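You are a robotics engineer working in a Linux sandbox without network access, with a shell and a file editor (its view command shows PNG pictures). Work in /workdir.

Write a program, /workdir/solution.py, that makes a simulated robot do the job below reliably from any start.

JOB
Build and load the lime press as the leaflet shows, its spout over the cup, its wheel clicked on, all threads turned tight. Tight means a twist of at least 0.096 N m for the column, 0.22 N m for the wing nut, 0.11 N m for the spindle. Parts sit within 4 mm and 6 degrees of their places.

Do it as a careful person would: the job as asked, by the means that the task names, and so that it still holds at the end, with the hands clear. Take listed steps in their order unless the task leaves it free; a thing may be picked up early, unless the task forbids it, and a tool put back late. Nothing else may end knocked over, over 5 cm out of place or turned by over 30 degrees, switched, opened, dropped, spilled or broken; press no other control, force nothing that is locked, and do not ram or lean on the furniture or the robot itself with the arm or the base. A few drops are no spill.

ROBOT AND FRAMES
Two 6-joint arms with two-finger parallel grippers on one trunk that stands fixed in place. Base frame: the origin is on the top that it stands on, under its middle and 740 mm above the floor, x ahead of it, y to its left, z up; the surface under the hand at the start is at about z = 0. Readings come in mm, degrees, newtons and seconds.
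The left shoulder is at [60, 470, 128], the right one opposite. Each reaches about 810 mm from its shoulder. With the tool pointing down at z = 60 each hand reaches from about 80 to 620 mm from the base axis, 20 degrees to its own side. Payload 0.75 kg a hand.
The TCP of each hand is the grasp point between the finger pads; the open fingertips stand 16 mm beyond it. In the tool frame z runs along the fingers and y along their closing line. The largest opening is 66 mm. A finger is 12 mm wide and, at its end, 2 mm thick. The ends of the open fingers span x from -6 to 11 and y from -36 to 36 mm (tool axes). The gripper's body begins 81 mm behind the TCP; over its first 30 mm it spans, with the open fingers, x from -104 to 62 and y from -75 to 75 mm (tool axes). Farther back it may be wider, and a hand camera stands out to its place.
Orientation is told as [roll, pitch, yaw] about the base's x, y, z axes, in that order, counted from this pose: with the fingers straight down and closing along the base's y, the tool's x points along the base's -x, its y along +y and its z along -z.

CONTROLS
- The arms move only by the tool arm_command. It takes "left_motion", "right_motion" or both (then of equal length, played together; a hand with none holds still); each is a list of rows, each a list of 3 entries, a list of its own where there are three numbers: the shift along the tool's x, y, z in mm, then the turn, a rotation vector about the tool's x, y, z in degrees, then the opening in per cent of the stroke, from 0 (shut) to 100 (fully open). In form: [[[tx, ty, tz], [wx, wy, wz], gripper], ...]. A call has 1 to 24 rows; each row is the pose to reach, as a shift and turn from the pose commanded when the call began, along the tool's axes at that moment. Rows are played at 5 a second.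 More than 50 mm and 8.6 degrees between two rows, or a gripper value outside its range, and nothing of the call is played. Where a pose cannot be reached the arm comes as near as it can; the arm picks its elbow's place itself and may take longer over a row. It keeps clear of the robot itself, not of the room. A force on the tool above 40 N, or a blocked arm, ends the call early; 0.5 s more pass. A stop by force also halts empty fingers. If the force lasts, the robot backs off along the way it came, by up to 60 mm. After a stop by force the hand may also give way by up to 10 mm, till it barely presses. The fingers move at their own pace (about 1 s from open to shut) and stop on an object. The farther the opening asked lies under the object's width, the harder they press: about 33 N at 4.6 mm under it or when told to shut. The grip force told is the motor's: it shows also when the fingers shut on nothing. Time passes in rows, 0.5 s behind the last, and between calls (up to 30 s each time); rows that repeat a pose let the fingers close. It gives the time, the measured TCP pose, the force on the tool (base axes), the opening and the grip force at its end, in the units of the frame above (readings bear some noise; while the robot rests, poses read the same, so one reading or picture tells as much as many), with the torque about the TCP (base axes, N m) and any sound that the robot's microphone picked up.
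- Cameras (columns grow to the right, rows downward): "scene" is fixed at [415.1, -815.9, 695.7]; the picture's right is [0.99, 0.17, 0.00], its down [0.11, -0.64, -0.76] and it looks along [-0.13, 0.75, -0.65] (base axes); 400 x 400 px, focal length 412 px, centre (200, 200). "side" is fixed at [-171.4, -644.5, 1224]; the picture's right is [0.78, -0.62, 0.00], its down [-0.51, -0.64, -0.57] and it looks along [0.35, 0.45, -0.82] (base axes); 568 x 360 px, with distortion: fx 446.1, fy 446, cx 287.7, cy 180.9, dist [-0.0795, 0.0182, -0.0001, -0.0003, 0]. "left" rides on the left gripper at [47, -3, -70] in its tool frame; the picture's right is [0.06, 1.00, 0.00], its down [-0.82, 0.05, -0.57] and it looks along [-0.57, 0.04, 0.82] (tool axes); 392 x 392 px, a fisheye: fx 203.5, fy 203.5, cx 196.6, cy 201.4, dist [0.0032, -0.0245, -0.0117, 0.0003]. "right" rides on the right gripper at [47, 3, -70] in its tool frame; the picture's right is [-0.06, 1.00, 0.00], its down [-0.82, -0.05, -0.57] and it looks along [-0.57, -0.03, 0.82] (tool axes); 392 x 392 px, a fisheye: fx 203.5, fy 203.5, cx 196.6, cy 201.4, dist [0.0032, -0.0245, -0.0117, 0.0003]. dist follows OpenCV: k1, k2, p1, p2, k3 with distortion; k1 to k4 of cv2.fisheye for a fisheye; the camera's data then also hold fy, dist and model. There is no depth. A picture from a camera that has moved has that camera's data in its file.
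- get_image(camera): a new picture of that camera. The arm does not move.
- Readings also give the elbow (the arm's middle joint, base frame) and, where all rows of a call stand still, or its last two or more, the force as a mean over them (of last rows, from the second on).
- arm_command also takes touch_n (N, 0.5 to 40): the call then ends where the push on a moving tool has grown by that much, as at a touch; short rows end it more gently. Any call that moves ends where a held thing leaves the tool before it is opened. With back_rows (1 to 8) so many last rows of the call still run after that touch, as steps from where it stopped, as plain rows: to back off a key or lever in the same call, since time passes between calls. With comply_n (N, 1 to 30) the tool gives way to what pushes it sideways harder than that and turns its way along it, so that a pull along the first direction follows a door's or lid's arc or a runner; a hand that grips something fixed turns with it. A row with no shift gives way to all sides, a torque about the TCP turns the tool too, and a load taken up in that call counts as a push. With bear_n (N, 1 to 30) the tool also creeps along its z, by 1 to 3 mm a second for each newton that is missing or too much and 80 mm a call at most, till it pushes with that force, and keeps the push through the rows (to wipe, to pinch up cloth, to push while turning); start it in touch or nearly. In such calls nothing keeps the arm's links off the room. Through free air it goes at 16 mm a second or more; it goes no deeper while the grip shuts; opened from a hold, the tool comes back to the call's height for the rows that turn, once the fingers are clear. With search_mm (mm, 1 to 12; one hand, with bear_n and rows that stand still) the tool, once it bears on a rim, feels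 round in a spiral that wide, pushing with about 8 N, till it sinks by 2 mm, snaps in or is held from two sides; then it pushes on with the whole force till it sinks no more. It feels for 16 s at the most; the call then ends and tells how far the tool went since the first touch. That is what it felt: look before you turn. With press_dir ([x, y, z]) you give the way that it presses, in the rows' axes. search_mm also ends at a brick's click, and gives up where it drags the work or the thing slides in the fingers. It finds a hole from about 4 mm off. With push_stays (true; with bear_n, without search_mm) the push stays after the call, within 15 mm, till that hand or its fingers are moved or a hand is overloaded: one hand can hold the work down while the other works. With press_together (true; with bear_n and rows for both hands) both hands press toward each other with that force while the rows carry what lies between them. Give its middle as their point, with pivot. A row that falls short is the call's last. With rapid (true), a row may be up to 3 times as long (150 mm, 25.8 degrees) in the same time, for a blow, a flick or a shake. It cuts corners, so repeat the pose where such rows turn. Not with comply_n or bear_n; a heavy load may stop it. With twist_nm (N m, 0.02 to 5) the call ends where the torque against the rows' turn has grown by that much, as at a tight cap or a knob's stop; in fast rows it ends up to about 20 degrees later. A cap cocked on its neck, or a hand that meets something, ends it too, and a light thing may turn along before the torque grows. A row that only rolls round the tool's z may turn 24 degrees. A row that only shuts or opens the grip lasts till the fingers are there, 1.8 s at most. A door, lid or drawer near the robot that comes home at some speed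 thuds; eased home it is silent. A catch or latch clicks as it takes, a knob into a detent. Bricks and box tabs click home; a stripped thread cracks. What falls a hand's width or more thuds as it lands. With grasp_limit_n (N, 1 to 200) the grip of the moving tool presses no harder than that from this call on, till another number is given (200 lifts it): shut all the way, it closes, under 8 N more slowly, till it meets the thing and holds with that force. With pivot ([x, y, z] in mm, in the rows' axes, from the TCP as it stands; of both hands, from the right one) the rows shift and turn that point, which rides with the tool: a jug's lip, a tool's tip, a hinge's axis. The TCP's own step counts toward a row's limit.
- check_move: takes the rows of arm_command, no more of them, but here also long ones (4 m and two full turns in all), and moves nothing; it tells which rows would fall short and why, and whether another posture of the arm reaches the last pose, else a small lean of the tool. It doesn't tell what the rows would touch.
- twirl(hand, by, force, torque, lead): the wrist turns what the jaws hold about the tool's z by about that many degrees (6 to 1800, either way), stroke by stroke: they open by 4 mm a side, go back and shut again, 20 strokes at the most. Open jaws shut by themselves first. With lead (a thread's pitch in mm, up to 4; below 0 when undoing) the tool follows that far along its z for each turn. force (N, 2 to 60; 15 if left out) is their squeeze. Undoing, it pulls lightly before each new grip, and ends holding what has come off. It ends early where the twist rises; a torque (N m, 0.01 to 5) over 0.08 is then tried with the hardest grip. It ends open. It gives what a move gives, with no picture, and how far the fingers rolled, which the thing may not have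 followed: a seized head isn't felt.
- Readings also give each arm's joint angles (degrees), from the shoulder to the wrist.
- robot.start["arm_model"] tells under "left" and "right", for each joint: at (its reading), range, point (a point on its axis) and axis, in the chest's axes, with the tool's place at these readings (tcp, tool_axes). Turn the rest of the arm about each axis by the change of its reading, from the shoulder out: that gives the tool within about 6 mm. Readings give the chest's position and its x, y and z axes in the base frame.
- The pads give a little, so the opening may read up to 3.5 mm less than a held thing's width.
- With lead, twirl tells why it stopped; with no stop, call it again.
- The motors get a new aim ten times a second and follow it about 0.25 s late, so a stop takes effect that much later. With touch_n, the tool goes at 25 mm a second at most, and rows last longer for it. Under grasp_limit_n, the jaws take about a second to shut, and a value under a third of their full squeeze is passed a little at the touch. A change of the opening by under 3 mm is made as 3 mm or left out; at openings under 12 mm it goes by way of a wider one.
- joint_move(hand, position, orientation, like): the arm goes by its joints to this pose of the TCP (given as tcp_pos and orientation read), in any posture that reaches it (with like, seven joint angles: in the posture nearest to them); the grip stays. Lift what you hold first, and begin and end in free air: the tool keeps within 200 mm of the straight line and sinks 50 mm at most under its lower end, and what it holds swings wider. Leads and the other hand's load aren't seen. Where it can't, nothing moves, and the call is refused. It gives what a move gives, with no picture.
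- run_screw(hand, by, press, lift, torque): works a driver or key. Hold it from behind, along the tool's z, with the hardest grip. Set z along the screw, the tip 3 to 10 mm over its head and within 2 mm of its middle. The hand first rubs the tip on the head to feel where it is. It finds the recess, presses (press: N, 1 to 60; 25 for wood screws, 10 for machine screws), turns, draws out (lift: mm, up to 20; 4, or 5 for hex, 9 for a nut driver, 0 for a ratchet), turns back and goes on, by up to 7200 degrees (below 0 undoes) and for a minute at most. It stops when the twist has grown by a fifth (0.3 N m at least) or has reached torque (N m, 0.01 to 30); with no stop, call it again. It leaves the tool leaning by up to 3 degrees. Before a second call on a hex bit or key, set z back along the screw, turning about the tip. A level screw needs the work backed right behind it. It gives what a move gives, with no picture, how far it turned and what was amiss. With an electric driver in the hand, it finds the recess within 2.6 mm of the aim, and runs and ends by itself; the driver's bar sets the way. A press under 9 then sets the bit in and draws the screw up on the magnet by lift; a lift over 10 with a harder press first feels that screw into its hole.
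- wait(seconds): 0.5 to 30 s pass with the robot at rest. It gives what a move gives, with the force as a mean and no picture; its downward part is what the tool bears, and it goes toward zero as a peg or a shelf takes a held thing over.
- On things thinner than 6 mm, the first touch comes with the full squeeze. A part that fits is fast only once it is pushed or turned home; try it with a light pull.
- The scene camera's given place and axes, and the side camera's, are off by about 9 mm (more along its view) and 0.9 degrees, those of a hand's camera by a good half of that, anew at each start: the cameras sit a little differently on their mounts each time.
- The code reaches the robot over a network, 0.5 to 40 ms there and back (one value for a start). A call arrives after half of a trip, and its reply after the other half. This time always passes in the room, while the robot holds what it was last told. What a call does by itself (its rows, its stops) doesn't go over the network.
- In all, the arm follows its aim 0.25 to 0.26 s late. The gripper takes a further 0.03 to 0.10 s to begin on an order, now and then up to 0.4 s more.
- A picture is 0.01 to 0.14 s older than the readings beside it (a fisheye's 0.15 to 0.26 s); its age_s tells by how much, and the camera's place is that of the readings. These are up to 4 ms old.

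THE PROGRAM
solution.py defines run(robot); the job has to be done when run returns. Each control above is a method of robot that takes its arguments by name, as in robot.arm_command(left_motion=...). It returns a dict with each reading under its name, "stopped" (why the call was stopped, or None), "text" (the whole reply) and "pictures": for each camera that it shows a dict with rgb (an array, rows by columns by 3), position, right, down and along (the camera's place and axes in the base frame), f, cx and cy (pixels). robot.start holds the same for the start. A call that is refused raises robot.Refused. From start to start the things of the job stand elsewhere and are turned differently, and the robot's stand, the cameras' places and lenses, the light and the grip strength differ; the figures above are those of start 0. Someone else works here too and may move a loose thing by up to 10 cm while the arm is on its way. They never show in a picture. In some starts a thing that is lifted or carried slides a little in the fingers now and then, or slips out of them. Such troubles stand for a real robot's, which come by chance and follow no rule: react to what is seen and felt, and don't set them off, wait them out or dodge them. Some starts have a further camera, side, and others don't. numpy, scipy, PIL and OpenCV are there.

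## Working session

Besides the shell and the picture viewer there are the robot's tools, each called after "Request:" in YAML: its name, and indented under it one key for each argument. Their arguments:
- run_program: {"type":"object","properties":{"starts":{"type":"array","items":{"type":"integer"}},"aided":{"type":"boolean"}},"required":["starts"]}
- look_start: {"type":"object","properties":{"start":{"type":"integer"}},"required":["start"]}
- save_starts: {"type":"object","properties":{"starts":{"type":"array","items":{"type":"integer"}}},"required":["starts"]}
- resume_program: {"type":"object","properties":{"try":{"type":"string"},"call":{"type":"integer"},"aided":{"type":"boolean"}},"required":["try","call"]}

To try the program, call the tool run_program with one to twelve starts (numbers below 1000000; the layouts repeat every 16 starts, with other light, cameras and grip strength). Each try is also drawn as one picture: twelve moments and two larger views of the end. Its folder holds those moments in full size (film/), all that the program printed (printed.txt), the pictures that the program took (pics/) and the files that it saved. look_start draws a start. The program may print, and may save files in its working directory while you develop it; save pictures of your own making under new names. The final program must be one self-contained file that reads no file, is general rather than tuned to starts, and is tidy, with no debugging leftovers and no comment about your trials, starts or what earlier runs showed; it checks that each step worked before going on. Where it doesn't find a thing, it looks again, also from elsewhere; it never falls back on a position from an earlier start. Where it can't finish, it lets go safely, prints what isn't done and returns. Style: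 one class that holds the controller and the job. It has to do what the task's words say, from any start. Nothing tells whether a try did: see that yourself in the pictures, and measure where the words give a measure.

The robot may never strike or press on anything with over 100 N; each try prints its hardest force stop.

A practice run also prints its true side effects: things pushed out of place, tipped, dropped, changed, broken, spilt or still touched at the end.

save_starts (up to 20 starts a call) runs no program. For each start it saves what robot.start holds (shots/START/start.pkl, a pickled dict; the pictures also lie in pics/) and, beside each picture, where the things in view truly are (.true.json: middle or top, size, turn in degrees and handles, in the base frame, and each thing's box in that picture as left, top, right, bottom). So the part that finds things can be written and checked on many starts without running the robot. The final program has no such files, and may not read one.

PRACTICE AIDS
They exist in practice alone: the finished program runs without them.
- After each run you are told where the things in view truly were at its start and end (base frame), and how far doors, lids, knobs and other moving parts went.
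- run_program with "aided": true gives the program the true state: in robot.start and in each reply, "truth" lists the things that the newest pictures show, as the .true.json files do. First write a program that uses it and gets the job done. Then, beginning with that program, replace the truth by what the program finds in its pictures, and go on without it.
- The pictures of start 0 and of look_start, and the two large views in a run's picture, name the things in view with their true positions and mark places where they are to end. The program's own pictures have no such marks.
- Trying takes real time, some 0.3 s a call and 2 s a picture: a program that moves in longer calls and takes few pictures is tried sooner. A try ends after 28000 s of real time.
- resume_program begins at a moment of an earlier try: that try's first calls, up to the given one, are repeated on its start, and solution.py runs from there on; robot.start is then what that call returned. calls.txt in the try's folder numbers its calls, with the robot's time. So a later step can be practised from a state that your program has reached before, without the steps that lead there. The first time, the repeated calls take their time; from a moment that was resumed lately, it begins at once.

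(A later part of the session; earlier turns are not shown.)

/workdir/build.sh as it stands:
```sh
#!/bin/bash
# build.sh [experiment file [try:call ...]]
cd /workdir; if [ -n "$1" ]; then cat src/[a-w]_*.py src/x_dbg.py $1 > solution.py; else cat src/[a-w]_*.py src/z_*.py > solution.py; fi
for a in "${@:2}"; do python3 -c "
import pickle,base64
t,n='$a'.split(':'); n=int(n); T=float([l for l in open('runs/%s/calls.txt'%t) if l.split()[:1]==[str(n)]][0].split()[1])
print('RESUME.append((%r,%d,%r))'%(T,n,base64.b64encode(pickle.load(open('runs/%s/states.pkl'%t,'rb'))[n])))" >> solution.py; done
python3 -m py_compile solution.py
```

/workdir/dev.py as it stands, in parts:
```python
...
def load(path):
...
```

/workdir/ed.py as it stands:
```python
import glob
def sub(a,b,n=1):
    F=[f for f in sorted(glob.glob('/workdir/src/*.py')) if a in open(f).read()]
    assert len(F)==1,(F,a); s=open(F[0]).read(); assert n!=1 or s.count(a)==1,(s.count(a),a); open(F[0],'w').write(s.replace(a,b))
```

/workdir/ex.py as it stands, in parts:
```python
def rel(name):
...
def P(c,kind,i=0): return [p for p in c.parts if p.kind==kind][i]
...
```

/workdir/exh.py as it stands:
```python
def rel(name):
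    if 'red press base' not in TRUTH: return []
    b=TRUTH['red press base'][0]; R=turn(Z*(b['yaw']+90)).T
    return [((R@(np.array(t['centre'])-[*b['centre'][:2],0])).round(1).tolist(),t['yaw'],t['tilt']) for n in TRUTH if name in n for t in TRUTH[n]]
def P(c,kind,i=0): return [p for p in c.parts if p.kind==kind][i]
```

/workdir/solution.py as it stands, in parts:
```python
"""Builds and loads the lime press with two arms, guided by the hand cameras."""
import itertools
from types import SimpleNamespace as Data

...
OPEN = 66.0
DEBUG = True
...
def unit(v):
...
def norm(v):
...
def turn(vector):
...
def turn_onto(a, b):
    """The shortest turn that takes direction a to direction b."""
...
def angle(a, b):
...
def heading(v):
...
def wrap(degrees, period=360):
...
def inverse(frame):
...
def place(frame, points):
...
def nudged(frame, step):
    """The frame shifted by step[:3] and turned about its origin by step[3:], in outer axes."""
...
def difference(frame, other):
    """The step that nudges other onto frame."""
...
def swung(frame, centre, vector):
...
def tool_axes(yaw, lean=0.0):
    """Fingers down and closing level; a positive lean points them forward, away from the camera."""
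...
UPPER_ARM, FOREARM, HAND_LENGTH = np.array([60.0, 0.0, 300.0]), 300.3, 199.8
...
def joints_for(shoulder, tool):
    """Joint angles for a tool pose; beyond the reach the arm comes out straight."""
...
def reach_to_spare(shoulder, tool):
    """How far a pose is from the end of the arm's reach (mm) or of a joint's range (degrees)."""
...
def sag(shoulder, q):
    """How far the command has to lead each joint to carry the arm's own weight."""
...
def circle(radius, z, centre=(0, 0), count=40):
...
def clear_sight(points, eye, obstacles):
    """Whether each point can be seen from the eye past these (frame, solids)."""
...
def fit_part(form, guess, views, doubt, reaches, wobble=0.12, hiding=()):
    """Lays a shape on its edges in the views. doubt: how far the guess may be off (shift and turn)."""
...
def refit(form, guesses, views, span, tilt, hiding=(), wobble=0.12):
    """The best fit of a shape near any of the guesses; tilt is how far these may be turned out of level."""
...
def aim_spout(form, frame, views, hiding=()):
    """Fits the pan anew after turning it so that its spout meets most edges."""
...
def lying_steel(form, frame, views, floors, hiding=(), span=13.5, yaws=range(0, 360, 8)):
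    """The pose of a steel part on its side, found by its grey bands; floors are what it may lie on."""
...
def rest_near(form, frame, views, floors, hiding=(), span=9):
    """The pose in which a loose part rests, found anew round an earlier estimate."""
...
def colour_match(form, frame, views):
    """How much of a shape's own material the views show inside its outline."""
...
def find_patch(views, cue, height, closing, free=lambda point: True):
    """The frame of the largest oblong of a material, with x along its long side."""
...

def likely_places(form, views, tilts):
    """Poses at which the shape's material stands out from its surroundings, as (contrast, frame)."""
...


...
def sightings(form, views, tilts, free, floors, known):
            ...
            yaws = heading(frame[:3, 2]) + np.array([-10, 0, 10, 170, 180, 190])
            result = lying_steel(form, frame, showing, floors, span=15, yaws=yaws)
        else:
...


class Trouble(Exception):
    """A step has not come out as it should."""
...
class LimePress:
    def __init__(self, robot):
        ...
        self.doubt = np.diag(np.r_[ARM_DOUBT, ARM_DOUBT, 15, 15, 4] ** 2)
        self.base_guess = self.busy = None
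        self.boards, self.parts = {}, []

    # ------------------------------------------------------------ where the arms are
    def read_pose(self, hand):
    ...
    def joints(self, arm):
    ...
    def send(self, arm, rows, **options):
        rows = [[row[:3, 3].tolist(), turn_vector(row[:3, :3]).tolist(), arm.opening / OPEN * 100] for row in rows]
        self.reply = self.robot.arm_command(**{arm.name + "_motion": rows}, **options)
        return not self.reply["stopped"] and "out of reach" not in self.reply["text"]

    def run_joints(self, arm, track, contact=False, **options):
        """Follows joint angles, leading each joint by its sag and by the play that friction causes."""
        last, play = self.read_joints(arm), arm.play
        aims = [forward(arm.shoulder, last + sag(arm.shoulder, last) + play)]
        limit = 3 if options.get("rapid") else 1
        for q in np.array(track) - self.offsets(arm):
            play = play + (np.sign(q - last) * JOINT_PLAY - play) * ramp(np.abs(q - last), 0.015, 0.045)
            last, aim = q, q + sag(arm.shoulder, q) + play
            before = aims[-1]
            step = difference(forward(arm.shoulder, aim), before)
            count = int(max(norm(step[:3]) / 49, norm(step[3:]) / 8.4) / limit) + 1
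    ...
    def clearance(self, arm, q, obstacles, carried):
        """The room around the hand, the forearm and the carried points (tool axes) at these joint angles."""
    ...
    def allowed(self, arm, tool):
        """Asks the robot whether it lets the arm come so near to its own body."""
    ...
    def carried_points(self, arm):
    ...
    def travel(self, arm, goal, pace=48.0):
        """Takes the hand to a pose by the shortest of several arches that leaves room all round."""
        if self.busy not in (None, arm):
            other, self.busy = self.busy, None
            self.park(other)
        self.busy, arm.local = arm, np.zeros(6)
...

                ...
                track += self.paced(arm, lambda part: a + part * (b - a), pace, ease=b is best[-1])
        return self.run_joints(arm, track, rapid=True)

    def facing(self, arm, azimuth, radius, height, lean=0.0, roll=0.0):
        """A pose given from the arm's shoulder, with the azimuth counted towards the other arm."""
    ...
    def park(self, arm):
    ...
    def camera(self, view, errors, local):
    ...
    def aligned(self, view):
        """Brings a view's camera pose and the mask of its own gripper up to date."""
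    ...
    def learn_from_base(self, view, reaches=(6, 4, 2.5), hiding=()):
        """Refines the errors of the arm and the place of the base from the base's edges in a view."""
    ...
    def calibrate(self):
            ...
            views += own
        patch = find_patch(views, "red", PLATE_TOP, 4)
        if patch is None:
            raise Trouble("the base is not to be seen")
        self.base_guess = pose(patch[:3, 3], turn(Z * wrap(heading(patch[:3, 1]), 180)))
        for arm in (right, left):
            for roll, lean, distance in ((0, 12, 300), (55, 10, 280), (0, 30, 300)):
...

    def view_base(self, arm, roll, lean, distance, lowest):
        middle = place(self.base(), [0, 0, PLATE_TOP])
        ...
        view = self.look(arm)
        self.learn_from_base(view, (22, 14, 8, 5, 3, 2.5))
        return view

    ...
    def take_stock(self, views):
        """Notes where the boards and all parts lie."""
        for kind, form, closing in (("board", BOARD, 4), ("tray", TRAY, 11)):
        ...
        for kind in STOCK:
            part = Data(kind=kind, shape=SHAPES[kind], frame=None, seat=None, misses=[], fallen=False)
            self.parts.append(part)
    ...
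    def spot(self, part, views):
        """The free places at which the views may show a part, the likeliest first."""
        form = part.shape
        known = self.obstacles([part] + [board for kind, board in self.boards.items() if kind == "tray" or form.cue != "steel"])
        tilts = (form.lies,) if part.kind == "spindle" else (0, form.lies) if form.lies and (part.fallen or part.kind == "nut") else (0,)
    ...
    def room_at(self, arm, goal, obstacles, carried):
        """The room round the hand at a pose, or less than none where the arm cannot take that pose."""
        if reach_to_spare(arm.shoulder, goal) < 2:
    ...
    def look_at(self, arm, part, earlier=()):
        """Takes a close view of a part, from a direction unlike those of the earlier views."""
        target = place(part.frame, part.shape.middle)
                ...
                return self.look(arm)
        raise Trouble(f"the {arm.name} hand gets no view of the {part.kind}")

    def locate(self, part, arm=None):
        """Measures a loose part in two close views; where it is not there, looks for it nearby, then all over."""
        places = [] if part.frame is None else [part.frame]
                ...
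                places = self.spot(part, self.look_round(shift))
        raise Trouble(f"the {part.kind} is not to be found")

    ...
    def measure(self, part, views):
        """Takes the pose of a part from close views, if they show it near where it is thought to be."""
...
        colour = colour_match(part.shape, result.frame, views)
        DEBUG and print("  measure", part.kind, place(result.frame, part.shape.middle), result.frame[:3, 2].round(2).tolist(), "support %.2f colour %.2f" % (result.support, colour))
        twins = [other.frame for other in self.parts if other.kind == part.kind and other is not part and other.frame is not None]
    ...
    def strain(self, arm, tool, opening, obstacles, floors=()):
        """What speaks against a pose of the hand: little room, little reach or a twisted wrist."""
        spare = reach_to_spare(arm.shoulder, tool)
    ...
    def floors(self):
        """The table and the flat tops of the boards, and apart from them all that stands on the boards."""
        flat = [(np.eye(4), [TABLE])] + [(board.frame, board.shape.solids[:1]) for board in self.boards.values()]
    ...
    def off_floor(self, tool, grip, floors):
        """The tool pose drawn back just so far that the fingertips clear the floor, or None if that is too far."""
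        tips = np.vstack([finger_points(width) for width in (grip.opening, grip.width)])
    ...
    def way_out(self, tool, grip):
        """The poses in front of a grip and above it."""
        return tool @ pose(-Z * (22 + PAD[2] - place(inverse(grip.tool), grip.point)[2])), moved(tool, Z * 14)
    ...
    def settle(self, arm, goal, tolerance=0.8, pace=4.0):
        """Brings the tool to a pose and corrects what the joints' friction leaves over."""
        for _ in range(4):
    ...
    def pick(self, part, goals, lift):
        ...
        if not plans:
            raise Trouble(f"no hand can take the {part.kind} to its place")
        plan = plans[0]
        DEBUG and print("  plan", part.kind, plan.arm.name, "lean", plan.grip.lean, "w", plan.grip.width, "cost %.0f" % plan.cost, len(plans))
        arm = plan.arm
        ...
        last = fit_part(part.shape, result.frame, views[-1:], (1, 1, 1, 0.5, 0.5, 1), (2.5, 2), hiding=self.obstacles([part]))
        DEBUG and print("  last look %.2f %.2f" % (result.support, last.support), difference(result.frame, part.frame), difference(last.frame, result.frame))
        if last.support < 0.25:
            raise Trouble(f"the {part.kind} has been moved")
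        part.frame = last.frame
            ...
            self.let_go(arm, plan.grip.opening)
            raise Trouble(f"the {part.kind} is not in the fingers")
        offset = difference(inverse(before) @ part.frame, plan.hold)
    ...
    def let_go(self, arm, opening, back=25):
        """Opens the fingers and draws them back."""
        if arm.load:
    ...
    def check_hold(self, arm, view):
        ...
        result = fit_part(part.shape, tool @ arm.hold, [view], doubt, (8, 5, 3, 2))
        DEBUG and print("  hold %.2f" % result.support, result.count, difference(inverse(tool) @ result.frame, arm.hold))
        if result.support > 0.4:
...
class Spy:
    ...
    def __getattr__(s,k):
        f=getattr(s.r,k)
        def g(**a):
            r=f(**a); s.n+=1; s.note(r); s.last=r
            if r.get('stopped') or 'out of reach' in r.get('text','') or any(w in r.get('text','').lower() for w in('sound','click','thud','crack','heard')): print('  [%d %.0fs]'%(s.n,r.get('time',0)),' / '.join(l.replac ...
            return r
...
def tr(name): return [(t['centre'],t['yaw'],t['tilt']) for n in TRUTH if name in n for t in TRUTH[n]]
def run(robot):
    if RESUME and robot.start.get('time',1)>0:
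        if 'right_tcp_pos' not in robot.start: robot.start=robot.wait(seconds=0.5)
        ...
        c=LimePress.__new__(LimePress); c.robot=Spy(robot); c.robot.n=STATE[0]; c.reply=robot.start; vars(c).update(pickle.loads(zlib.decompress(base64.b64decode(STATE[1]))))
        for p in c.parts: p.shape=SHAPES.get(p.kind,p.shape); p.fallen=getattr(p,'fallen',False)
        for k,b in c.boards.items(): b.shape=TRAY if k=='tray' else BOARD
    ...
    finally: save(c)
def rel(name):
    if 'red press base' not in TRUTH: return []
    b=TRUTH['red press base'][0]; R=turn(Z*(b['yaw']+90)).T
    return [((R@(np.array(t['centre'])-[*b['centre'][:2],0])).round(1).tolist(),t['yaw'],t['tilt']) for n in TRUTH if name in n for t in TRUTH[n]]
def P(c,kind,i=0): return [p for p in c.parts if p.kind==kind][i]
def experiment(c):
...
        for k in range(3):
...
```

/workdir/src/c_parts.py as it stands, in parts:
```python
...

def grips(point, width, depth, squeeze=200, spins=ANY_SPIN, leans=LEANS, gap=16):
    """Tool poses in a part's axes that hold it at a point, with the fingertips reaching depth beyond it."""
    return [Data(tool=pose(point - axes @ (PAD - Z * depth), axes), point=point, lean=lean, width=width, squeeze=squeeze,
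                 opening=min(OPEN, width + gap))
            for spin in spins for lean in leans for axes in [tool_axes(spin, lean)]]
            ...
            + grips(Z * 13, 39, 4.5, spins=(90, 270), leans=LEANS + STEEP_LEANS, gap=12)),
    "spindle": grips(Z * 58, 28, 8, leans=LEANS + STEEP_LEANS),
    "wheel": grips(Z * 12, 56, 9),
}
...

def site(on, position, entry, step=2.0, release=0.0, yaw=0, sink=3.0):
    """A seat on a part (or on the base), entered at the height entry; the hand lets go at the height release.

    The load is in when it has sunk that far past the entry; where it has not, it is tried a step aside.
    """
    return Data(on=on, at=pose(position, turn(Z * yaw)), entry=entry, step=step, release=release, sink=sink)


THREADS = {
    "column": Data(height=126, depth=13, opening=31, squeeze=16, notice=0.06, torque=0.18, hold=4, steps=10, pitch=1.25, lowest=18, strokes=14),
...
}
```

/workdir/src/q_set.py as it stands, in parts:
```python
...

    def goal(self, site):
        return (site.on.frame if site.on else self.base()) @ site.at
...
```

```bash
cd /workdir
head -24 runs/026_start5/printed.txt | cut -c1-170; grep -h "grasp" runs/02[01]*/printed.txt | awk '{for(i=1;i<=NF;i++) if($i=="f") printf "%s ", $(i+1)}'; echo
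cat exh.py > ex.py; cat >> ex.py <<'E'
def experiment(c):
    bar=P(c,'crossbar'); p=P(c,'spindle'); arm=c.arms['left']; th=THREADS['spindle']
    if c.robot.n==1140:
        p.seat[2,3]=152; p.frame=c.base()@p.seat
        c.come_over(arm,p,th,-40)
        for k in range(3):
            c.roll(arm,5); print('free %.2f'%c.twist(arm),end=' '); c.reply=c.robot.wait(seconds=0.5); print('%.2f'%c.twist(arm),end=' ')
        for rep in range(2):
            c.grip(arm,0,grasp_limit_n=200); q=c.read_joints(arm)[5]; print('w',c.width(arm),c.reply['left_grip_force'])
            for k in range(12):
                c.roll(arm,5); m=c.twist(arm); c.send(arm,[np.eye(4)]*4); print('%.1f %.2f %.2f'%(5*k+5-c.read_joints(arm)[5]+q,m,c.twist(arm)),tr('spindle')[0][1],end=' | ')
            c.grip(arm,40); print(tr('spindle'),tr('base'),tr('plunger')); c.roll(arm,-60)
        c.slide(arm,c.tool(arm)@pose(-Z*35)); mark(c,'tight')
    w=P(c,'wheel'); s=site(p,[0,0,66],12,1.5)
    arm=c.fetch(w,s); goal=c.hover(arm,s); mark(c,'hover')
    def T(): 
        v=c.look(arm); print('h %.1f'%(c.height(arm,goal) if arm.load else 0),rel('wheel'),rel('spindle'),tr('base'),c.reply[arm.name+'_ft_force'],c.width(arm)); return v
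    c.slide(arm,c.hold_at(arm,goal,19),5); c.settle(arm,c.hold_at(arm,goal,15)); T()
    for h in (6,0,-6,-12): c.press_to(arm,goal,h); T()
    mark(c,'pressed')
E
./build.sh ex.py 026_start5:1140
```

```text
  measure spindle [ 402.4 -416.6   12.3] [-0.7, -0.7, 0.16] support 0.58 colour 0.53
  plan spindle right lean 46 w 28 cost 22 26
  last look 0.45 0.42 [-0.4  0.6  1.   0.3  0.2 -0.2] [ 0.1  0.5 -0.2  0.   0.   0.2]
  grasp [ 0.2  0.2 -0.5 -0.5 -0.3  0.4] w 27.0 f 33.0 [-3.4, 1.1, 0.1]
== mark 1003 t=1352 wall=1649 held
  base False [0. 0. 0.]
  hold 0.88 169 [-0.9  0.7  1.6 -0.5  0.4  0.6]
  sight crossbar 0.78 183 [ 0.   0.  -0.1 -0.4]
== mark 1007 t=1360 wall=1660 hover
h 19.9 sp [([21.0, -1.0, 218.0], -77.0, 2)] bar [([22.0, 0.0, 165.0], -90.0, 0)] [([356.0, 20.0, 30.0], -90.0, 0)] [-0.6, -0.6, -1.5]
h 13.2 sp [([22.0, 0.0, 211.0], -77.0, 0)] bar [([22.0, 0.0, 165.0], -90.0, 0)] [([356.0, 20.0, 30.0], -90.0, 0)] [0.6, 0.7, 4.7]
== mark 1017 t=1370 wall=1684 pressed
h 13.1 sp [([22.0, 0.0, 211.0], -77.0, 0)] bar [([22.0, 0.0, 165.0], -90.0, 0)] [([356.0, 20.0, 30.0], -90.0, 0)] [1.2, 1.6, 0.4]
h 0.0 sp [([22.0, 0.0, 211.0], -77.0, 0)] bar [([22.0, 0.0, 165.0], -90.0, 0)] [([356.0, 20.0, 30.0], -90.0, 0)] [2.5, 3.2, 1.2]
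h 0.0 sp [([22.0, 0.0, 211.0], -77.0, 0)] bar [([22.0, 0.0, 165.0], -90.0, 0)] [([356.0, 20.0, 30.0], -90.0, 0)] [2.1, 2.7, 1.0]
== mark 1027 t=1380 wall=1696 released
  base True [-0.2  0.8 -0.1]
  wind spindle left lean 10.9 start -90 [-53.9  38.4  30.4  -1.  101.8 -88. ]
  stroke 0 w 29.4 pull [-0.3 -0.7  1.4] gone 179 total 179 M 0.09 w 28.8 [-1.6 -1.3  3.2] [-1.2, 0.8, -5.2] ([22.0, 0.0, 209.0], 97.0, 0)
  [1047 1415s] stopped in row 6 (left hand): the torque grew by the amount asked
  stroke 1 w 28.8 pull [ 0.4 -0.9  0.3] gone 122 total 302 M -0.08 w 28.2 [-1.1 -1.8  0.9] [0.4, 1.0, 0.9] ([22.0, 0.0, 207.0], -24.0, 0)
  tighten 1.1:0.19 1.2:0.20 1.2:0.17 1.1:0.18 1.2:0.18 1.2:0.12 1.1:0.16 1.0:0.13 1.0:0.09 1.1:0.11 w 28.5
  stroke 2 w 28.8 pull [-0.5  0.3  0.1] gone 179 total 480 M 0.03 w 28.2 [-1.2  0.5  1.4] [0.2, -1.2, -0.1] ([22.0, 0.0, 204.0], 102.0, 0)
  stroke 3 w 29.4 pull [-0.1 -0.3  0.9] gone 179 total 660 M 0.08 w 28.5 [-1.5 -1.2  1.7] [0.4, -0.8, -0.5] ([22.0, 0.0, 201.0], -82.0, 0)
8.1 32.6 32.9 18.9 4.0 3.4 32.8 9.0 32.9 33.1 32.9 18.5 19.0 3.7 5.0 32.9 9.2 33.0 32.5 19.1 3.7 3.6 30.5 32.9 8.9 33.1 33.3 19.3 8.4 33.2 33.4 32.6 32.6 19.4 3.9 3.6 32.5 32.9 32.9 32.9 9.3 32.8 33.4 32.9 32.9 19.2 3.7 3.7 32.8 33.4 33.2 33.7 
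```

Request:
resume_program:
  try: "026_start5"
  call: 1140
  aided: true

```text
start 5: the program ran to its end; ended at 1658 s after 107 calls; force stops 0; side effects: press wheel is still touched; picture: runs/027_start5/film.png
truly, at the start (base frame, mm): red press base middle [355.0, 20.0, 30.0], turned -90.0 degrees; blue juice cup middle [219.0, 339.0, 18.0], turned 103.0 degrees; juice pan middle [483.0, 345.0, 24.0], turned 178.0 degrees; black drain disc middle [357.0, 340.0, 14.0], turned -94.0 degrees; steel basket middle [481.0, 173.0, 41.0], turned 82.0 degrees; lime slice middle [270.0, 463.0, 6.0], turned 81.0 degrees; lime slice middle [277.0, 195.0, 16.0], turned 126.0 degrees; wooden plunger middle [365.0, 207.0, 38.0], turned -94.0 degrees; red crossbar middle [401.0, -235.0, 31.0], turned -90.0 degrees; washer middle [336.0, -147.0, 22.0], turned -90.0 degrees; washer middle [276.0, -147.0, 22.0], turned -90.0 degrees; column middle [471.0, -150.0, 94.0], turned -90.0 degrees; wing nut middle [440.0, -308.0, 18.0], turned -87.0 degrees; column middle [471.0, -210.0, 94.0], turned -90.0 degrees; wing nut middle [276.0, -215.0, 20.0], turned -90.0 degrees; spindle middle [402.0, -416.0, 12.0], turned 124.0 degrees
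truly, at the end (base frame, mm): red press base middle [356.0, 20.0, 30.0], turned -90.0 degrees; blue juice cup middle [311.0, 19.0, 36.0], turned 117.0 degrees; juice pan middle [370.0, 20.0, 66.0], turned -92.0 degrees; steel basket middle [379.0, 20.0, 94.0], turned 66.0 degrees; wooden plunger middle [379.0, 18.0, 123.0], turned -112.0 degrees; red crossbar middle [378.0, 20.0, 165.0], turned -90.0 degrees; washer middle [378.0, 90.0, 170.0], turned -120.0 degrees; washer middle [378.0, -49.0, 170.0], turned -106.0 degrees; column middle [379.0, 90.0, 102.0], turned -61.0 degrees; wing nut middle [379.0, 90.0, 181.0], turned 91.0 degrees; column middle [378.0, -50.0, 102.0], turned -76.0 degrees; wing nut middle [378.0, -50.0, 181.0], turned -127.0 degrees; spindle middle [378.0, 20.0, 191.0], turned -93.0 degrees; black hand wheel middle [378.0, 20.0, 231.0], turned 80.0 degrees; white parts board middle [377.0, 266.0, 5.0], turned -94.0 degrees; press leaflet middle [642.0, 5.0, 133.0], turned -88.0 degrees
free 0.06 0.05 free 0.06 0.04 free 0.07 0.00 w 27.3 32.9
0.4 0.26 0.25 -91.0 | 0.6 0.42 0.38 -93.0 | 0.4 0.27 0.24 -93.0 | 0.8 0.34 0.33 -93.0 | 0.8 0.35 0.37 -93.0 | 0.5 0.33 0.34 -93.0 | 0.6 0.29 0.29 -93.0 | 0.7 0.35 0.37 -93.0 | 1.1 0.55 0.55 -93.0 | 0.5 0.35 0.37 -93.0 | 1.1 0.49 0.47 -93.0 | 0.4 0.25 0.24 -93.0 | [([378.0, 20.0, 191.0], -93.0, 0)] [([356.0, 20.0, 30.0], -90.0, 0)] [([379.0, 18.0, 123.0], -112.0, 0)]
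w 27.3 33.1
1.2 0.48 0.39 -93.0 | 1.1 0.21 0.24 -93.0 | 1.3 0.31 0.25 -93.0 | 1.2 0.32 0.31 -93.0 | 1.3 0.43 0.39 -93.0 | 1.3 0.37 0.31 -93.0 | 1.3 0.28 0.28 -93.0 | 1.4 0.40 0.39 -93.0 | 1.2 0.32 0.36 -93.0 | 1.2 0.32 0.32 -93.0 | 1.1 0.33 0.29 -93.0 | 1.6 0.46 0.42 -93.0 | [([378.0, 20.0, 191.0], -93.0, 0)] [([356.0, 20.0, 30.0], -90.0, 0)] [([379.0, 18.0, 123.0], -112.0, 0)]
== mark 1210 t=1612 wall=723 tight
  measure wheel [ 502.6 -369.5   18. ] [0.04, -0.26, 0.96] support 0.76 colour 0.70
  plan wheel right lean 30 w 56 cost 12 68
  last look 0.72 0.73 [ 0.6 -0.  -0.   0.3 -0.7 -0.2] [ 0.6 -0.2 -0.2 -0.  -0.3 -0.3]
  grasp [ 0.9  0.3 -1.5 -0.  -0.2 -0.3] w 54.9 f 33.3 [-0.9, -0.5, 0.1]
  base False [0. 0. 0.]
  hold 0.86 138 [-0.3  0.1 -1.1  0.1 -0.2 -0.1]
  sight spindle 0.66 43 [0.9 0.4 0.  0. ]
== mark 1228 t=1641 wall=753 hover
h 13.4 [([22.0, 1.0, 241.0], 80.0, 1)] [([22.0, 0.0, 191.0], -93.0, 0)] [([356.0, 20.0, 30.0], -90.0, 0)] [2.9, 2.8, 1.0] 54.9
h 11.2 [([22.0, 1.0, 239.0], 80.0, 2)] [([22.0, 0.0, 191.0], -93.0, 0)] [([356.0, 20.0, 30.0], -90.0, 0)] [2.2, 5.0, 2.9] 54.9
h 10.4 [([23.0, 0.0, 238.0], 80.0, 2)] [([22.0, 0.0, 191.0], -93.0, 0)] [([356.0, 20.0, 30.0], -90.0, 0)] [1.7, 2.1, 4.7] 54.9
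h 2.8 [([22.0, 0.0, 231.0], 80.0, 2)] [([22.0, 0.0, 191.0], -93.0, 0)] [([356.0, 20.0, 30.0], -90.0, 0)] [0.3, 2.7, 3.3] 54.9
h 2.9 [([22.0, 0.0, 231.0], 80.0, 2)] [([22.0, 0.0, 191.0], -93.0, 0)] [([356.0, 20.0, 30.0], -90.0, 0)] [-0.6, -0.2, 6.4] 54.9
== mark 1247 t=1658 wall=814 pressed
```

```bash
cd /workdir
cat exh.py > ex.py; cat >> ex.py <<'E'
def experiment(c):
    p=P(c,'spindle'); w=P(c,'wheel'); s=site(p,[0,0,66],12,1.5); arm=c.arms['right']; goal=c.goal(s)
    def T(): 
        v=c.look(arm); print('h %.1f'%(c.height(arm,goal) if arm.load else 0),c.tool(arm)[:3,3],rel('wheel'),rel('spindle'),tr('base'),c.reply[arm.name+'_ft_force'],c.width(arm)); return v
    T()
    for f in (10,16,22,28):
        t=c.reply['time']; c.send(arm,[np.eye(4)]*12,bear_n=f,press_dir=(-c.tool(arm)[2,:3]).tolist()); say(c); print(f,c.reply[arm.name+'_ft_force'],c.reply['time']-t,[k for k in c.reply if not k.startswith(('left','right'))]); 
        if 'click' in c.reply['text']: print(c.reply['text']); break
        T()
    T()
    c.settle(arm,c.tool(arm)); T()
    c.slide(arm,moved(c.tool(arm),Z*8),4); T()
E
./build.sh ex.py 027_start5:1247
```

```text
(no output)
```

Request:
resume_program:
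  try: "027_start5"
  call: 1247
  aided: true

```text
start 5: the program ran to its end; ended at 1681 s after 22 calls; force stops 0; side effects: press wheel is still touched; picture: runs/028_start5/film.png
truly, at the start (base frame, mm): red press base middle [355.0, 20.0, 30.0], turned -90.0 degrees; blue juice cup middle [219.0, 339.0, 18.0], turned 103.0 degrees; juice pan middle [483.0, 345.0, 24.0], turned 178.0 degrees; black drain disc middle [357.0, 340.0, 14.0], turned -94.0 degrees; steel basket middle [481.0, 173.0, 41.0], turned 82.0 degrees; lime slice middle [270.0, 463.0, 6.0], turned 81.0 degrees; lime slice middle [277.0, 195.0, 16.0], turned 126.0 degrees; wooden plunger middle [365.0, 207.0, 38.0], turned -94.0 degrees; red crossbar middle [401.0, -235.0, 31.0], turned -90.0 degrees; washer middle [336.0, -147.0, 22.0], turned -90.0 degrees; washer middle [276.0, -147.0, 22.0], turned -90.0 degrees; column middle [471.0, -150.0, 94.0], turned -90.0 degrees; wing nut middle [440.0, -308.0, 18.0], turned -87.0 degrees; column middle [471.0, -210.0, 94.0], turned -90.0 degrees; wing nut middle [276.0, -215.0, 20.0], turned -90.0 degrees; spindle middle [402.0, -416.0, 12.0], turned 124.0 degrees
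truly, at the end (base frame, mm): red press base middle [356.0, 20.0, 30.0], turned -90.0 degrees; blue juice cup middle [311.0, 19.0, 36.0], turned 117.0 degrees; juice pan middle [370.0, 20.0, 66.0], turned -92.0 degrees; steel basket middle [379.0, 20.0, 94.0], turned 66.0 degrees; wooden plunger middle [379.0, 18.0, 123.0], turned -112.0 degrees; red crossbar middle [378.0, 20.0, 165.0], turned -90.0 degrees; washer middle [378.0, 90.0, 170.0], turned -120.0 degrees; washer middle [378.0, -49.0, 170.0], turned -106.0 degrees; column middle [379.0, 90.0, 102.0], turned -61.0 degrees; wing nut middle [379.0, 90.0, 181.0], turned 91.0 degrees; column middle [378.0, -50.0, 102.0], turned -76.0 degrees; wing nut middle [378.0, -50.0, 181.0], turned -127.0 degrees; spindle middle [378.0, 20.0, 191.0], turned -93.0 degrees; black hand wheel middle [378.0, 20.0, 229.0], turned 77.0 degrees; press leaflet middle [642.0, 5.0, 133.0], turned -88.0 degrees; white parts board middle [377.0, 266.0, 5.0], turned -94.0 degrees
h 2.8 [381.3  19.9 238.1] [([22.0, 0.0, 231.0], 80.0, 2)] [([22.0, 0.0, 191.0], -93.0, 0)] [([356.0, 20.0, 30.0], -90.0, 0)] [-0.3, -0.6, 6.2] 54.9
right joints allow a turn about the tool's z of: [170.0, -170.0]
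10 [-1.5, -1.2, 10.3] 3.0 ['stopped', 'text', 'time', 'chest position', 'chest axes', 'truth', 'pictures']
h 2.2 [381.4  19.7 237.5] [([23.0, 1.0, 230.0], 80.0, 0)] [([22.0, 0.0, 191.0], -93.0, 0)] [([356.0, 20.0, 30.0], -90.0, 0)] [-0.4, -0.8, 10.9] 54.9
right joints allow a turn about the tool's z of: [170.0, -170.0]
16 [-4.3, -4.2, 16.6] 2.900000000000091 ['stopped', 'text', 'time', 'chest position', 'chest axes', 'truth', 'pictures']
h 1.9 [381.2  19.6 237.3] [([23.0, 1.0, 230.0], 80.0, 0)] [([22.0, 0.0, 191.0], -93.0, 0)] [([356.0, 20.0, 30.0], -90.0, 0)] [-4.1, -4.7, 16.4] 54.9
right joints allow a turn about the tool's z of: [170.0, -170.0]
22 [-3.7, -6.5, 23.6] 3.0 ['stopped', 'text', 'time', 'chest position', 'chest axes', 'truth', 'pictures']
h 0.5 [381.6  20.3 235.8] [([23.0, 1.0, 230.0], 79.0, 0)] [([22.0, 0.0, 191.0], -93.0, 0)] [([356.0, 20.0, 30.0], -90.0, 0)] [-4.1, -6.9, 23.3] 54.9
  [1259 1674s] heard: snap
right joints allow a turn about the tool's z of: [170.0, -170.0] / heard: snap
28 [3.3, 6.7, 20.5] 3.0 ['stopped', 'text', 'time', 'chest position', 'chest axes', 'heard', 'truth', 'pictures']
h -30.2 [383.3  24.8 205.1] [([22.0, 0.0, 229.0], 77.0, 0)] [([22.0, 0.0, 191.0], -93.0, 0)] [([356.0, 20.0, 30.0], -90.0, 0)] [3.5, 8.4, 18.8] 48.7
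h -30.4 [383.2  24.8 204.9] [([22.0, 0.0, 229.0], 77.0, 0)] [([22.0, 0.0, 191.0], -93.0, 0)] [([356.0, 20.0, 30.0], -90.0, 0)] [4.8, 8.4, 20.0] 48.7
h -31.0 [383.3  24.5 204.3] [([22.0, 0.0, 229.0], 77.0, 0)] [([22.0, 0.0, 191.0], -93.0, 0)] [([356.0, 20.0, 30.0], -90.0, 0)] [3.2, 8.0, 19.0] 48.7
h -31.2 [383.1  24.1 204.1] [([22.0, 0.0, 229.0], 77.0, 0)] [([22.0, 0.0, 191.0], -93.0, 0)] [([356.0, 20.0, 30.0], -90.0, 0)] [2.9, 6.7, 6.2] 48.7
```

```bash
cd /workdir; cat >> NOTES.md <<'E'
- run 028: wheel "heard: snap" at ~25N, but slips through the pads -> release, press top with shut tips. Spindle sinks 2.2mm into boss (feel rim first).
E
cat > src/p_hand.py <<'E'

    # ------------------------------------------------------------ taking and carrying

    def room_at(self, arm, goal, obstacles, carried):
        """The room round the hand at a pose, or less than none where the arm cannot take that pose."""
        if reach_to_spare(arm.shoulder, goal) < 2:
            return -1.0
        return self.clearance(arm, joints_for(arm.shoulder, goal), obstacles, carried)

    def look_at(self, arm, part, earlier=(), farther=0):
        """Takes a close view of a part, from a direction unlike those of the earlier views."""
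        target = place(part.frame, part.shape.middle)
        marks = place(part.frame, surface_points(part.shape.solids)[::3])
        azimuth, now = heading(target - arm.shoulder), self.joints(arm)
        obstacles, others, fingers = self.obstacles(), self.obstacles([part]), self.carried_points(arm)
        options = []
        for roll, lean, distance in itertools.product(range(-90, 91, 15), (-15, 0, 15, 30, 45), (0, 35, 80, 150)):
            goal = self.viewpoint(target, azimuth + roll, lean, 135 + part.shape.height / 2 + farther + distance)
            eye = place(goal, arm.mount[:3, 3])
            alike = sum(max(0.0, 50 - angle(eye - target, view.camera[:3, 3] - target)) for view in earlier)
            effort = 0.1 * np.abs(joints_for(arm.shoulder, goal) - now).max()
            options.append((0.3 * distance + 0.3 * abs(lean - 15) + 0.05 * abs(roll) + alike + effort, eye, goal))
        ranked = []
        for cost, eye, goal in sorted(options, key=lambda option: option[0]):
            if len(ranked) > 2 and cost > ranked[2][0]:
                break
            if self.room_at(arm, goal, obstacles, fingers) > 18:
                ranked.append((cost + 100 * (1 - clear_sight(marks, eye, others).mean()), goal))
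                ranked.sort(key=lambda option: option[0])
        for _, goal in ranked[:3]:
            with contextlib.suppress(Trouble):
                self.travel(arm, goal)
                return self.look(arm)
        raise Trouble(f"the {arm.name} hand gets no view of the {part.kind}")

    def close_views(self, part, arm=None, farther=0):
        """Two views of the place where a part is thought to be; none if the hand cannot get there."""
        arm, views = arm or self.nearest_arm(part.frame[:3, 3]), []
        with contextlib.suppress(Trouble):
            for _ in range(2):
                views.append(self.look_at(arm, part, views, farther))
        return views

    def locate(self, part, arm=None):
        """Measures a loose part in two close views; where it is not there, looks for it nearby, then all over."""
        places, tried = [] if part.frame is None else [part.frame], []
        if part.lost and places:
            places = self.spot(part, self.close_views(part, farther=110))[:2]
        for shift in (0, -10, 10, None):
            part.misses = []
            while places and len(part.misses) < 4:
                part.frame = places.pop(0)
                views = self.close_views(part, arm)
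                if views and self.measure(part, views):
                    part.misses, part.lost = [], False
                    return views
                part.misses.append(place(part.frame, part.shape.middle))
                arm = None
                for part.frame in self.spot(part, views)[:2]:
                    if self.measure(part, views):
                        places.insert(0, part.frame)
                        break
            tried += part.misses
            part.frame, part.misses = None, []
            if shift is not None:
                places = self.spot(part, self.look_round(shift))
                places.sort(key=lambda frame: sum(norm(place(frame, part.shape.middle) - miss) < 15 for miss in tried) > 1)
        raise Trouble(f"the {part.kind} is not to be found")

    def nearest_arm(self, point):
        return min(self.arms.values(), key=lambda arm: norm(arm.shoulder - point))

    def measure(self, part, views):
        """Takes the pose of a part from close views, if they show it near where it is thought to be."""
        result = rest_near(part.shape, part.frame, views, self.floors()[0], self.obstacles([part]))
        colour = colour_match(part.shape, result.frame, views)
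        DEBUG and print("  measure", part.kind, place(result.frame, part.shape.middle), result.frame[:3, 2].round(2).tolist(), "support %.2f colour %.2f" % (result.support, colour))
        twins = [other.frame for other in self.parts if other.kind == part.kind and other is not part and other.frame is not None]
        if result.support < 0.35 or any(norm(place(twin - result.frame, part.shape.middle)) < 9 for twin in twins):
            return False
        part.frame = result.frame
        return True

    def strain(self, arm, tool, opening, obstacles, floors=()):
        """What speaks against a pose of the hand: little room, little reach or a twisted wrist."""
        spare = reach_to_spare(arm.shoulder, tool)
        if spare < 2:
            return np.inf
        q = joints_for(arm.shoulder, tool)
        fingers = distance_to(obstacles, place(tool, finger_points(opening)))
        hand = self.clearance(arm, q, obstacles + list(floors), np.zeros((0, 3))) if fingers > 0.8 else 0
        if hand < 5:
            return np.inf
        return (3 * max(0.0, 6 - fingers) + max(0.0, 20 - hand) + 0.5 * max(0.0, 20 - spare) + 0.04 * abs(q[5])
                + 0.06 * abs(q[3]))

    def floors(self):
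        """The table and the flat tops of the boards, and apart from them all that stands on the boards."""
        flat = [(np.eye(4), [TABLE])] + [(board.frame, board.shape.solids[:1]) for board in self.boards.values()]
        return flat, [(board.frame, board.shape.solids[1:]) for board in self.boards.values()]

    def off_floor(self, tool, grip, floors):
        """The tool pose drawn back just so far that the fingertips clear the floor, or None if that is too far."""
        tips = np.vstack([finger_points(width) for width in (grip.opening, grip.width)])
        for back in (0, 0.8, 1.6, 2.4):
            drawn = tool @ pose(-Z * back)
            if distance_to(floors, place(drawn, tips)) > 0.6:
                return drawn, back
        return None, np.inf

    def plan(self, part, goals, lift):
        """The best hand and grip to take a part from where it lies to one of the goals, or None."""
        floors, fixtures = self.floors()
        obstacles = self.obstacles([part, *self.boards.values()]) + fixtures
        plans = []
        for arm in self.arms.values():
            ends = {}
            for grip in GRIPS[part.kind]:
                tool = part.frame @ grip.tool
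                if tool[2, 2] > -0.55 or abs(tool[2, 1]) > 0.42 or reach_to_spare(arm.shoulder, tool) < 2:
                    continue
                tool, back = self.off_floor(tool, grip, floors)
                if tool is None or min(reach_to_spare(arm.shoulder, each) for each in self.way_out(tool, grip)) < 0:
                    continue
                key = (grip.lean, grip.width) if len(goals) > 2 else id(grip)
                if key not in ends:
                    ends[key] = min(self.end_strain(arm, goal @ grip.tool, grip, lift, obstacles) for goal in goals)
                cost = ends[key] + grip.cost + 4 * back + 40 * abs(tool[2, 1]) * (abs(grip.lean) > 45)
                cost += 12 * sum(arm is other and angle(grip.tool[:3, 2], failed.tool[:3, 2]) < 12 for other, failed in part.failures)
                if cost < np.inf:
                    cost += self.strain(arm, tool, grip.opening, obstacles, floors)
                    plans.append(Data(arm=arm, grip=grip, tool=tool, hold=inverse(tool) @ part.frame, cost=cost))
        for plan in sorted((plan for plan in plans if plan.cost < np.inf), key=lambda plan: plan.cost)[:30]:
            if all(self.allowed(plan.arm, tool) for tool in (plan.tool, *self.way_out(plan.tool, plan.grip))):
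                return plan
        return None

    def way_out(self, tool, grip):
        """The poses in front of a grip and above it."""
        return tool @ pose(-Z * (22 + PAD[2] - place(inverse(grip.tool), grip.point)[2])), moved(tool, Z * 14)

    def end_strain(self, arm, tool, grip, lift, obstacles):
        if min(reach_to_spare(arm.shoulder, each) for each in (moved(tool, Z * lift), tool @ pose(-Z * 20))) < 1:
            return np.inf
        return self.strain(arm, moved(tool, Z * 2), grip.width + 4, obstacles)

    def settle(self, arm, goal, tolerance=0.8, pace=4.0):
        """Brings the tool to a pose and corrects what the joints' friction leaves over."""
        for _ in range(4):
            self.slide(arm, goal, pace)
            error = difference(self.tool(arm), goal)
            if norm(error[:2]) < tolerance and abs(error[2]) < 1.8 * tolerance:
                break

    def pick(self, part, goals, lift):
        """Takes up a part in such a way that it can be set down at one of the goals; lays it anew if need be."""
        for _ in range(3):
            views = self.locate(part)
            plan = self.plan(part, goals, lift)
            if plan:
                return self.grasp(part, plan, views)
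            self.lay_anew(part, views)
        raise Trouble(f"no hand can take the {part.kind} to its place")

    def grasp(self, part, plan, views):
        """Closes in on a part, takes a last look, grips it and lifts it clear."""
        arm, grip, planned = plan.arm, plan.grip, part.frame
        DEBUG and print("  plan", part.kind, plan.arm.name, "lean", plan.grip.lean, "w", plan.grip.width, "cost %.0f" % plan.cost)
        if arm is not views[0].arm:
            views = self.locate(part, arm)
            shift = place(part.frame - planned, part.shape.middle)
            if norm(shift) > 15 or angle(part.frame[:3, 2], planned[:3, 2]) > 8:
                raise Trouble(f"the {part.kind} has been moved")
            if not part.shape.period or norm(difference(part.frame, planned)[3:]) > 10:
                part.frame = moved(planned, shift)
        self.travel(arm, self.way_out(part.frame @ inverse(plan.hold), grip)[0])
        views, hiding = views + [self.look(arm)], self.obstacles([part])
        result = fit_part(part.shape, part.frame, views, (2, 2, 2, 1, 1, 2), (4, 2.5, 2), hiding=hiding)
        last = fit_part(part.shape, result.frame, views[-1:], (1, 1, 1, 0.5, 0.5, 1), (2.5, 2), hiding=hiding)
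        DEBUG and print("  last look %.2f %.2f" % (result.support, last.support), difference(result.frame, part.frame), difference(last.frame, result.frame))
        if last.support < (0.15 if part.shape.rests else 0.25):
            part.failures.append((arm, grip))
            raise Trouble(f"the {part.kind} is not where it was seen")
        part.frame = last.frame
        goal = part.frame @ inverse(plan.hold)
        arm.opening = grip.opening
        self.slide(arm, goal @ pose(-Z * (norm(self.tool(arm)[:3, 3] - goal[:3, 3]) - 16)), 8)
        self.slide(arm, goal @ pose(-Z * 5), 8)
        self.settle(arm, goal, 1.0)
        before = self.tool(arm)
        self.grip(arm, 0, grasp_limit_n=grip.squeeze)
        DEBUG and print("  grasp", difference(before, goal), "w", self.width(arm), "f", self.reply[arm.name + "_grip_force"], self.reply[arm.name + "_ft_force"])
        if not -4 < self.width(arm) - grip.width < 3:
            self.let_go(arm, grip.opening)
            part.failures.append((arm, grip))
            raise Trouble(f"the {part.kind} is not in the fingers")
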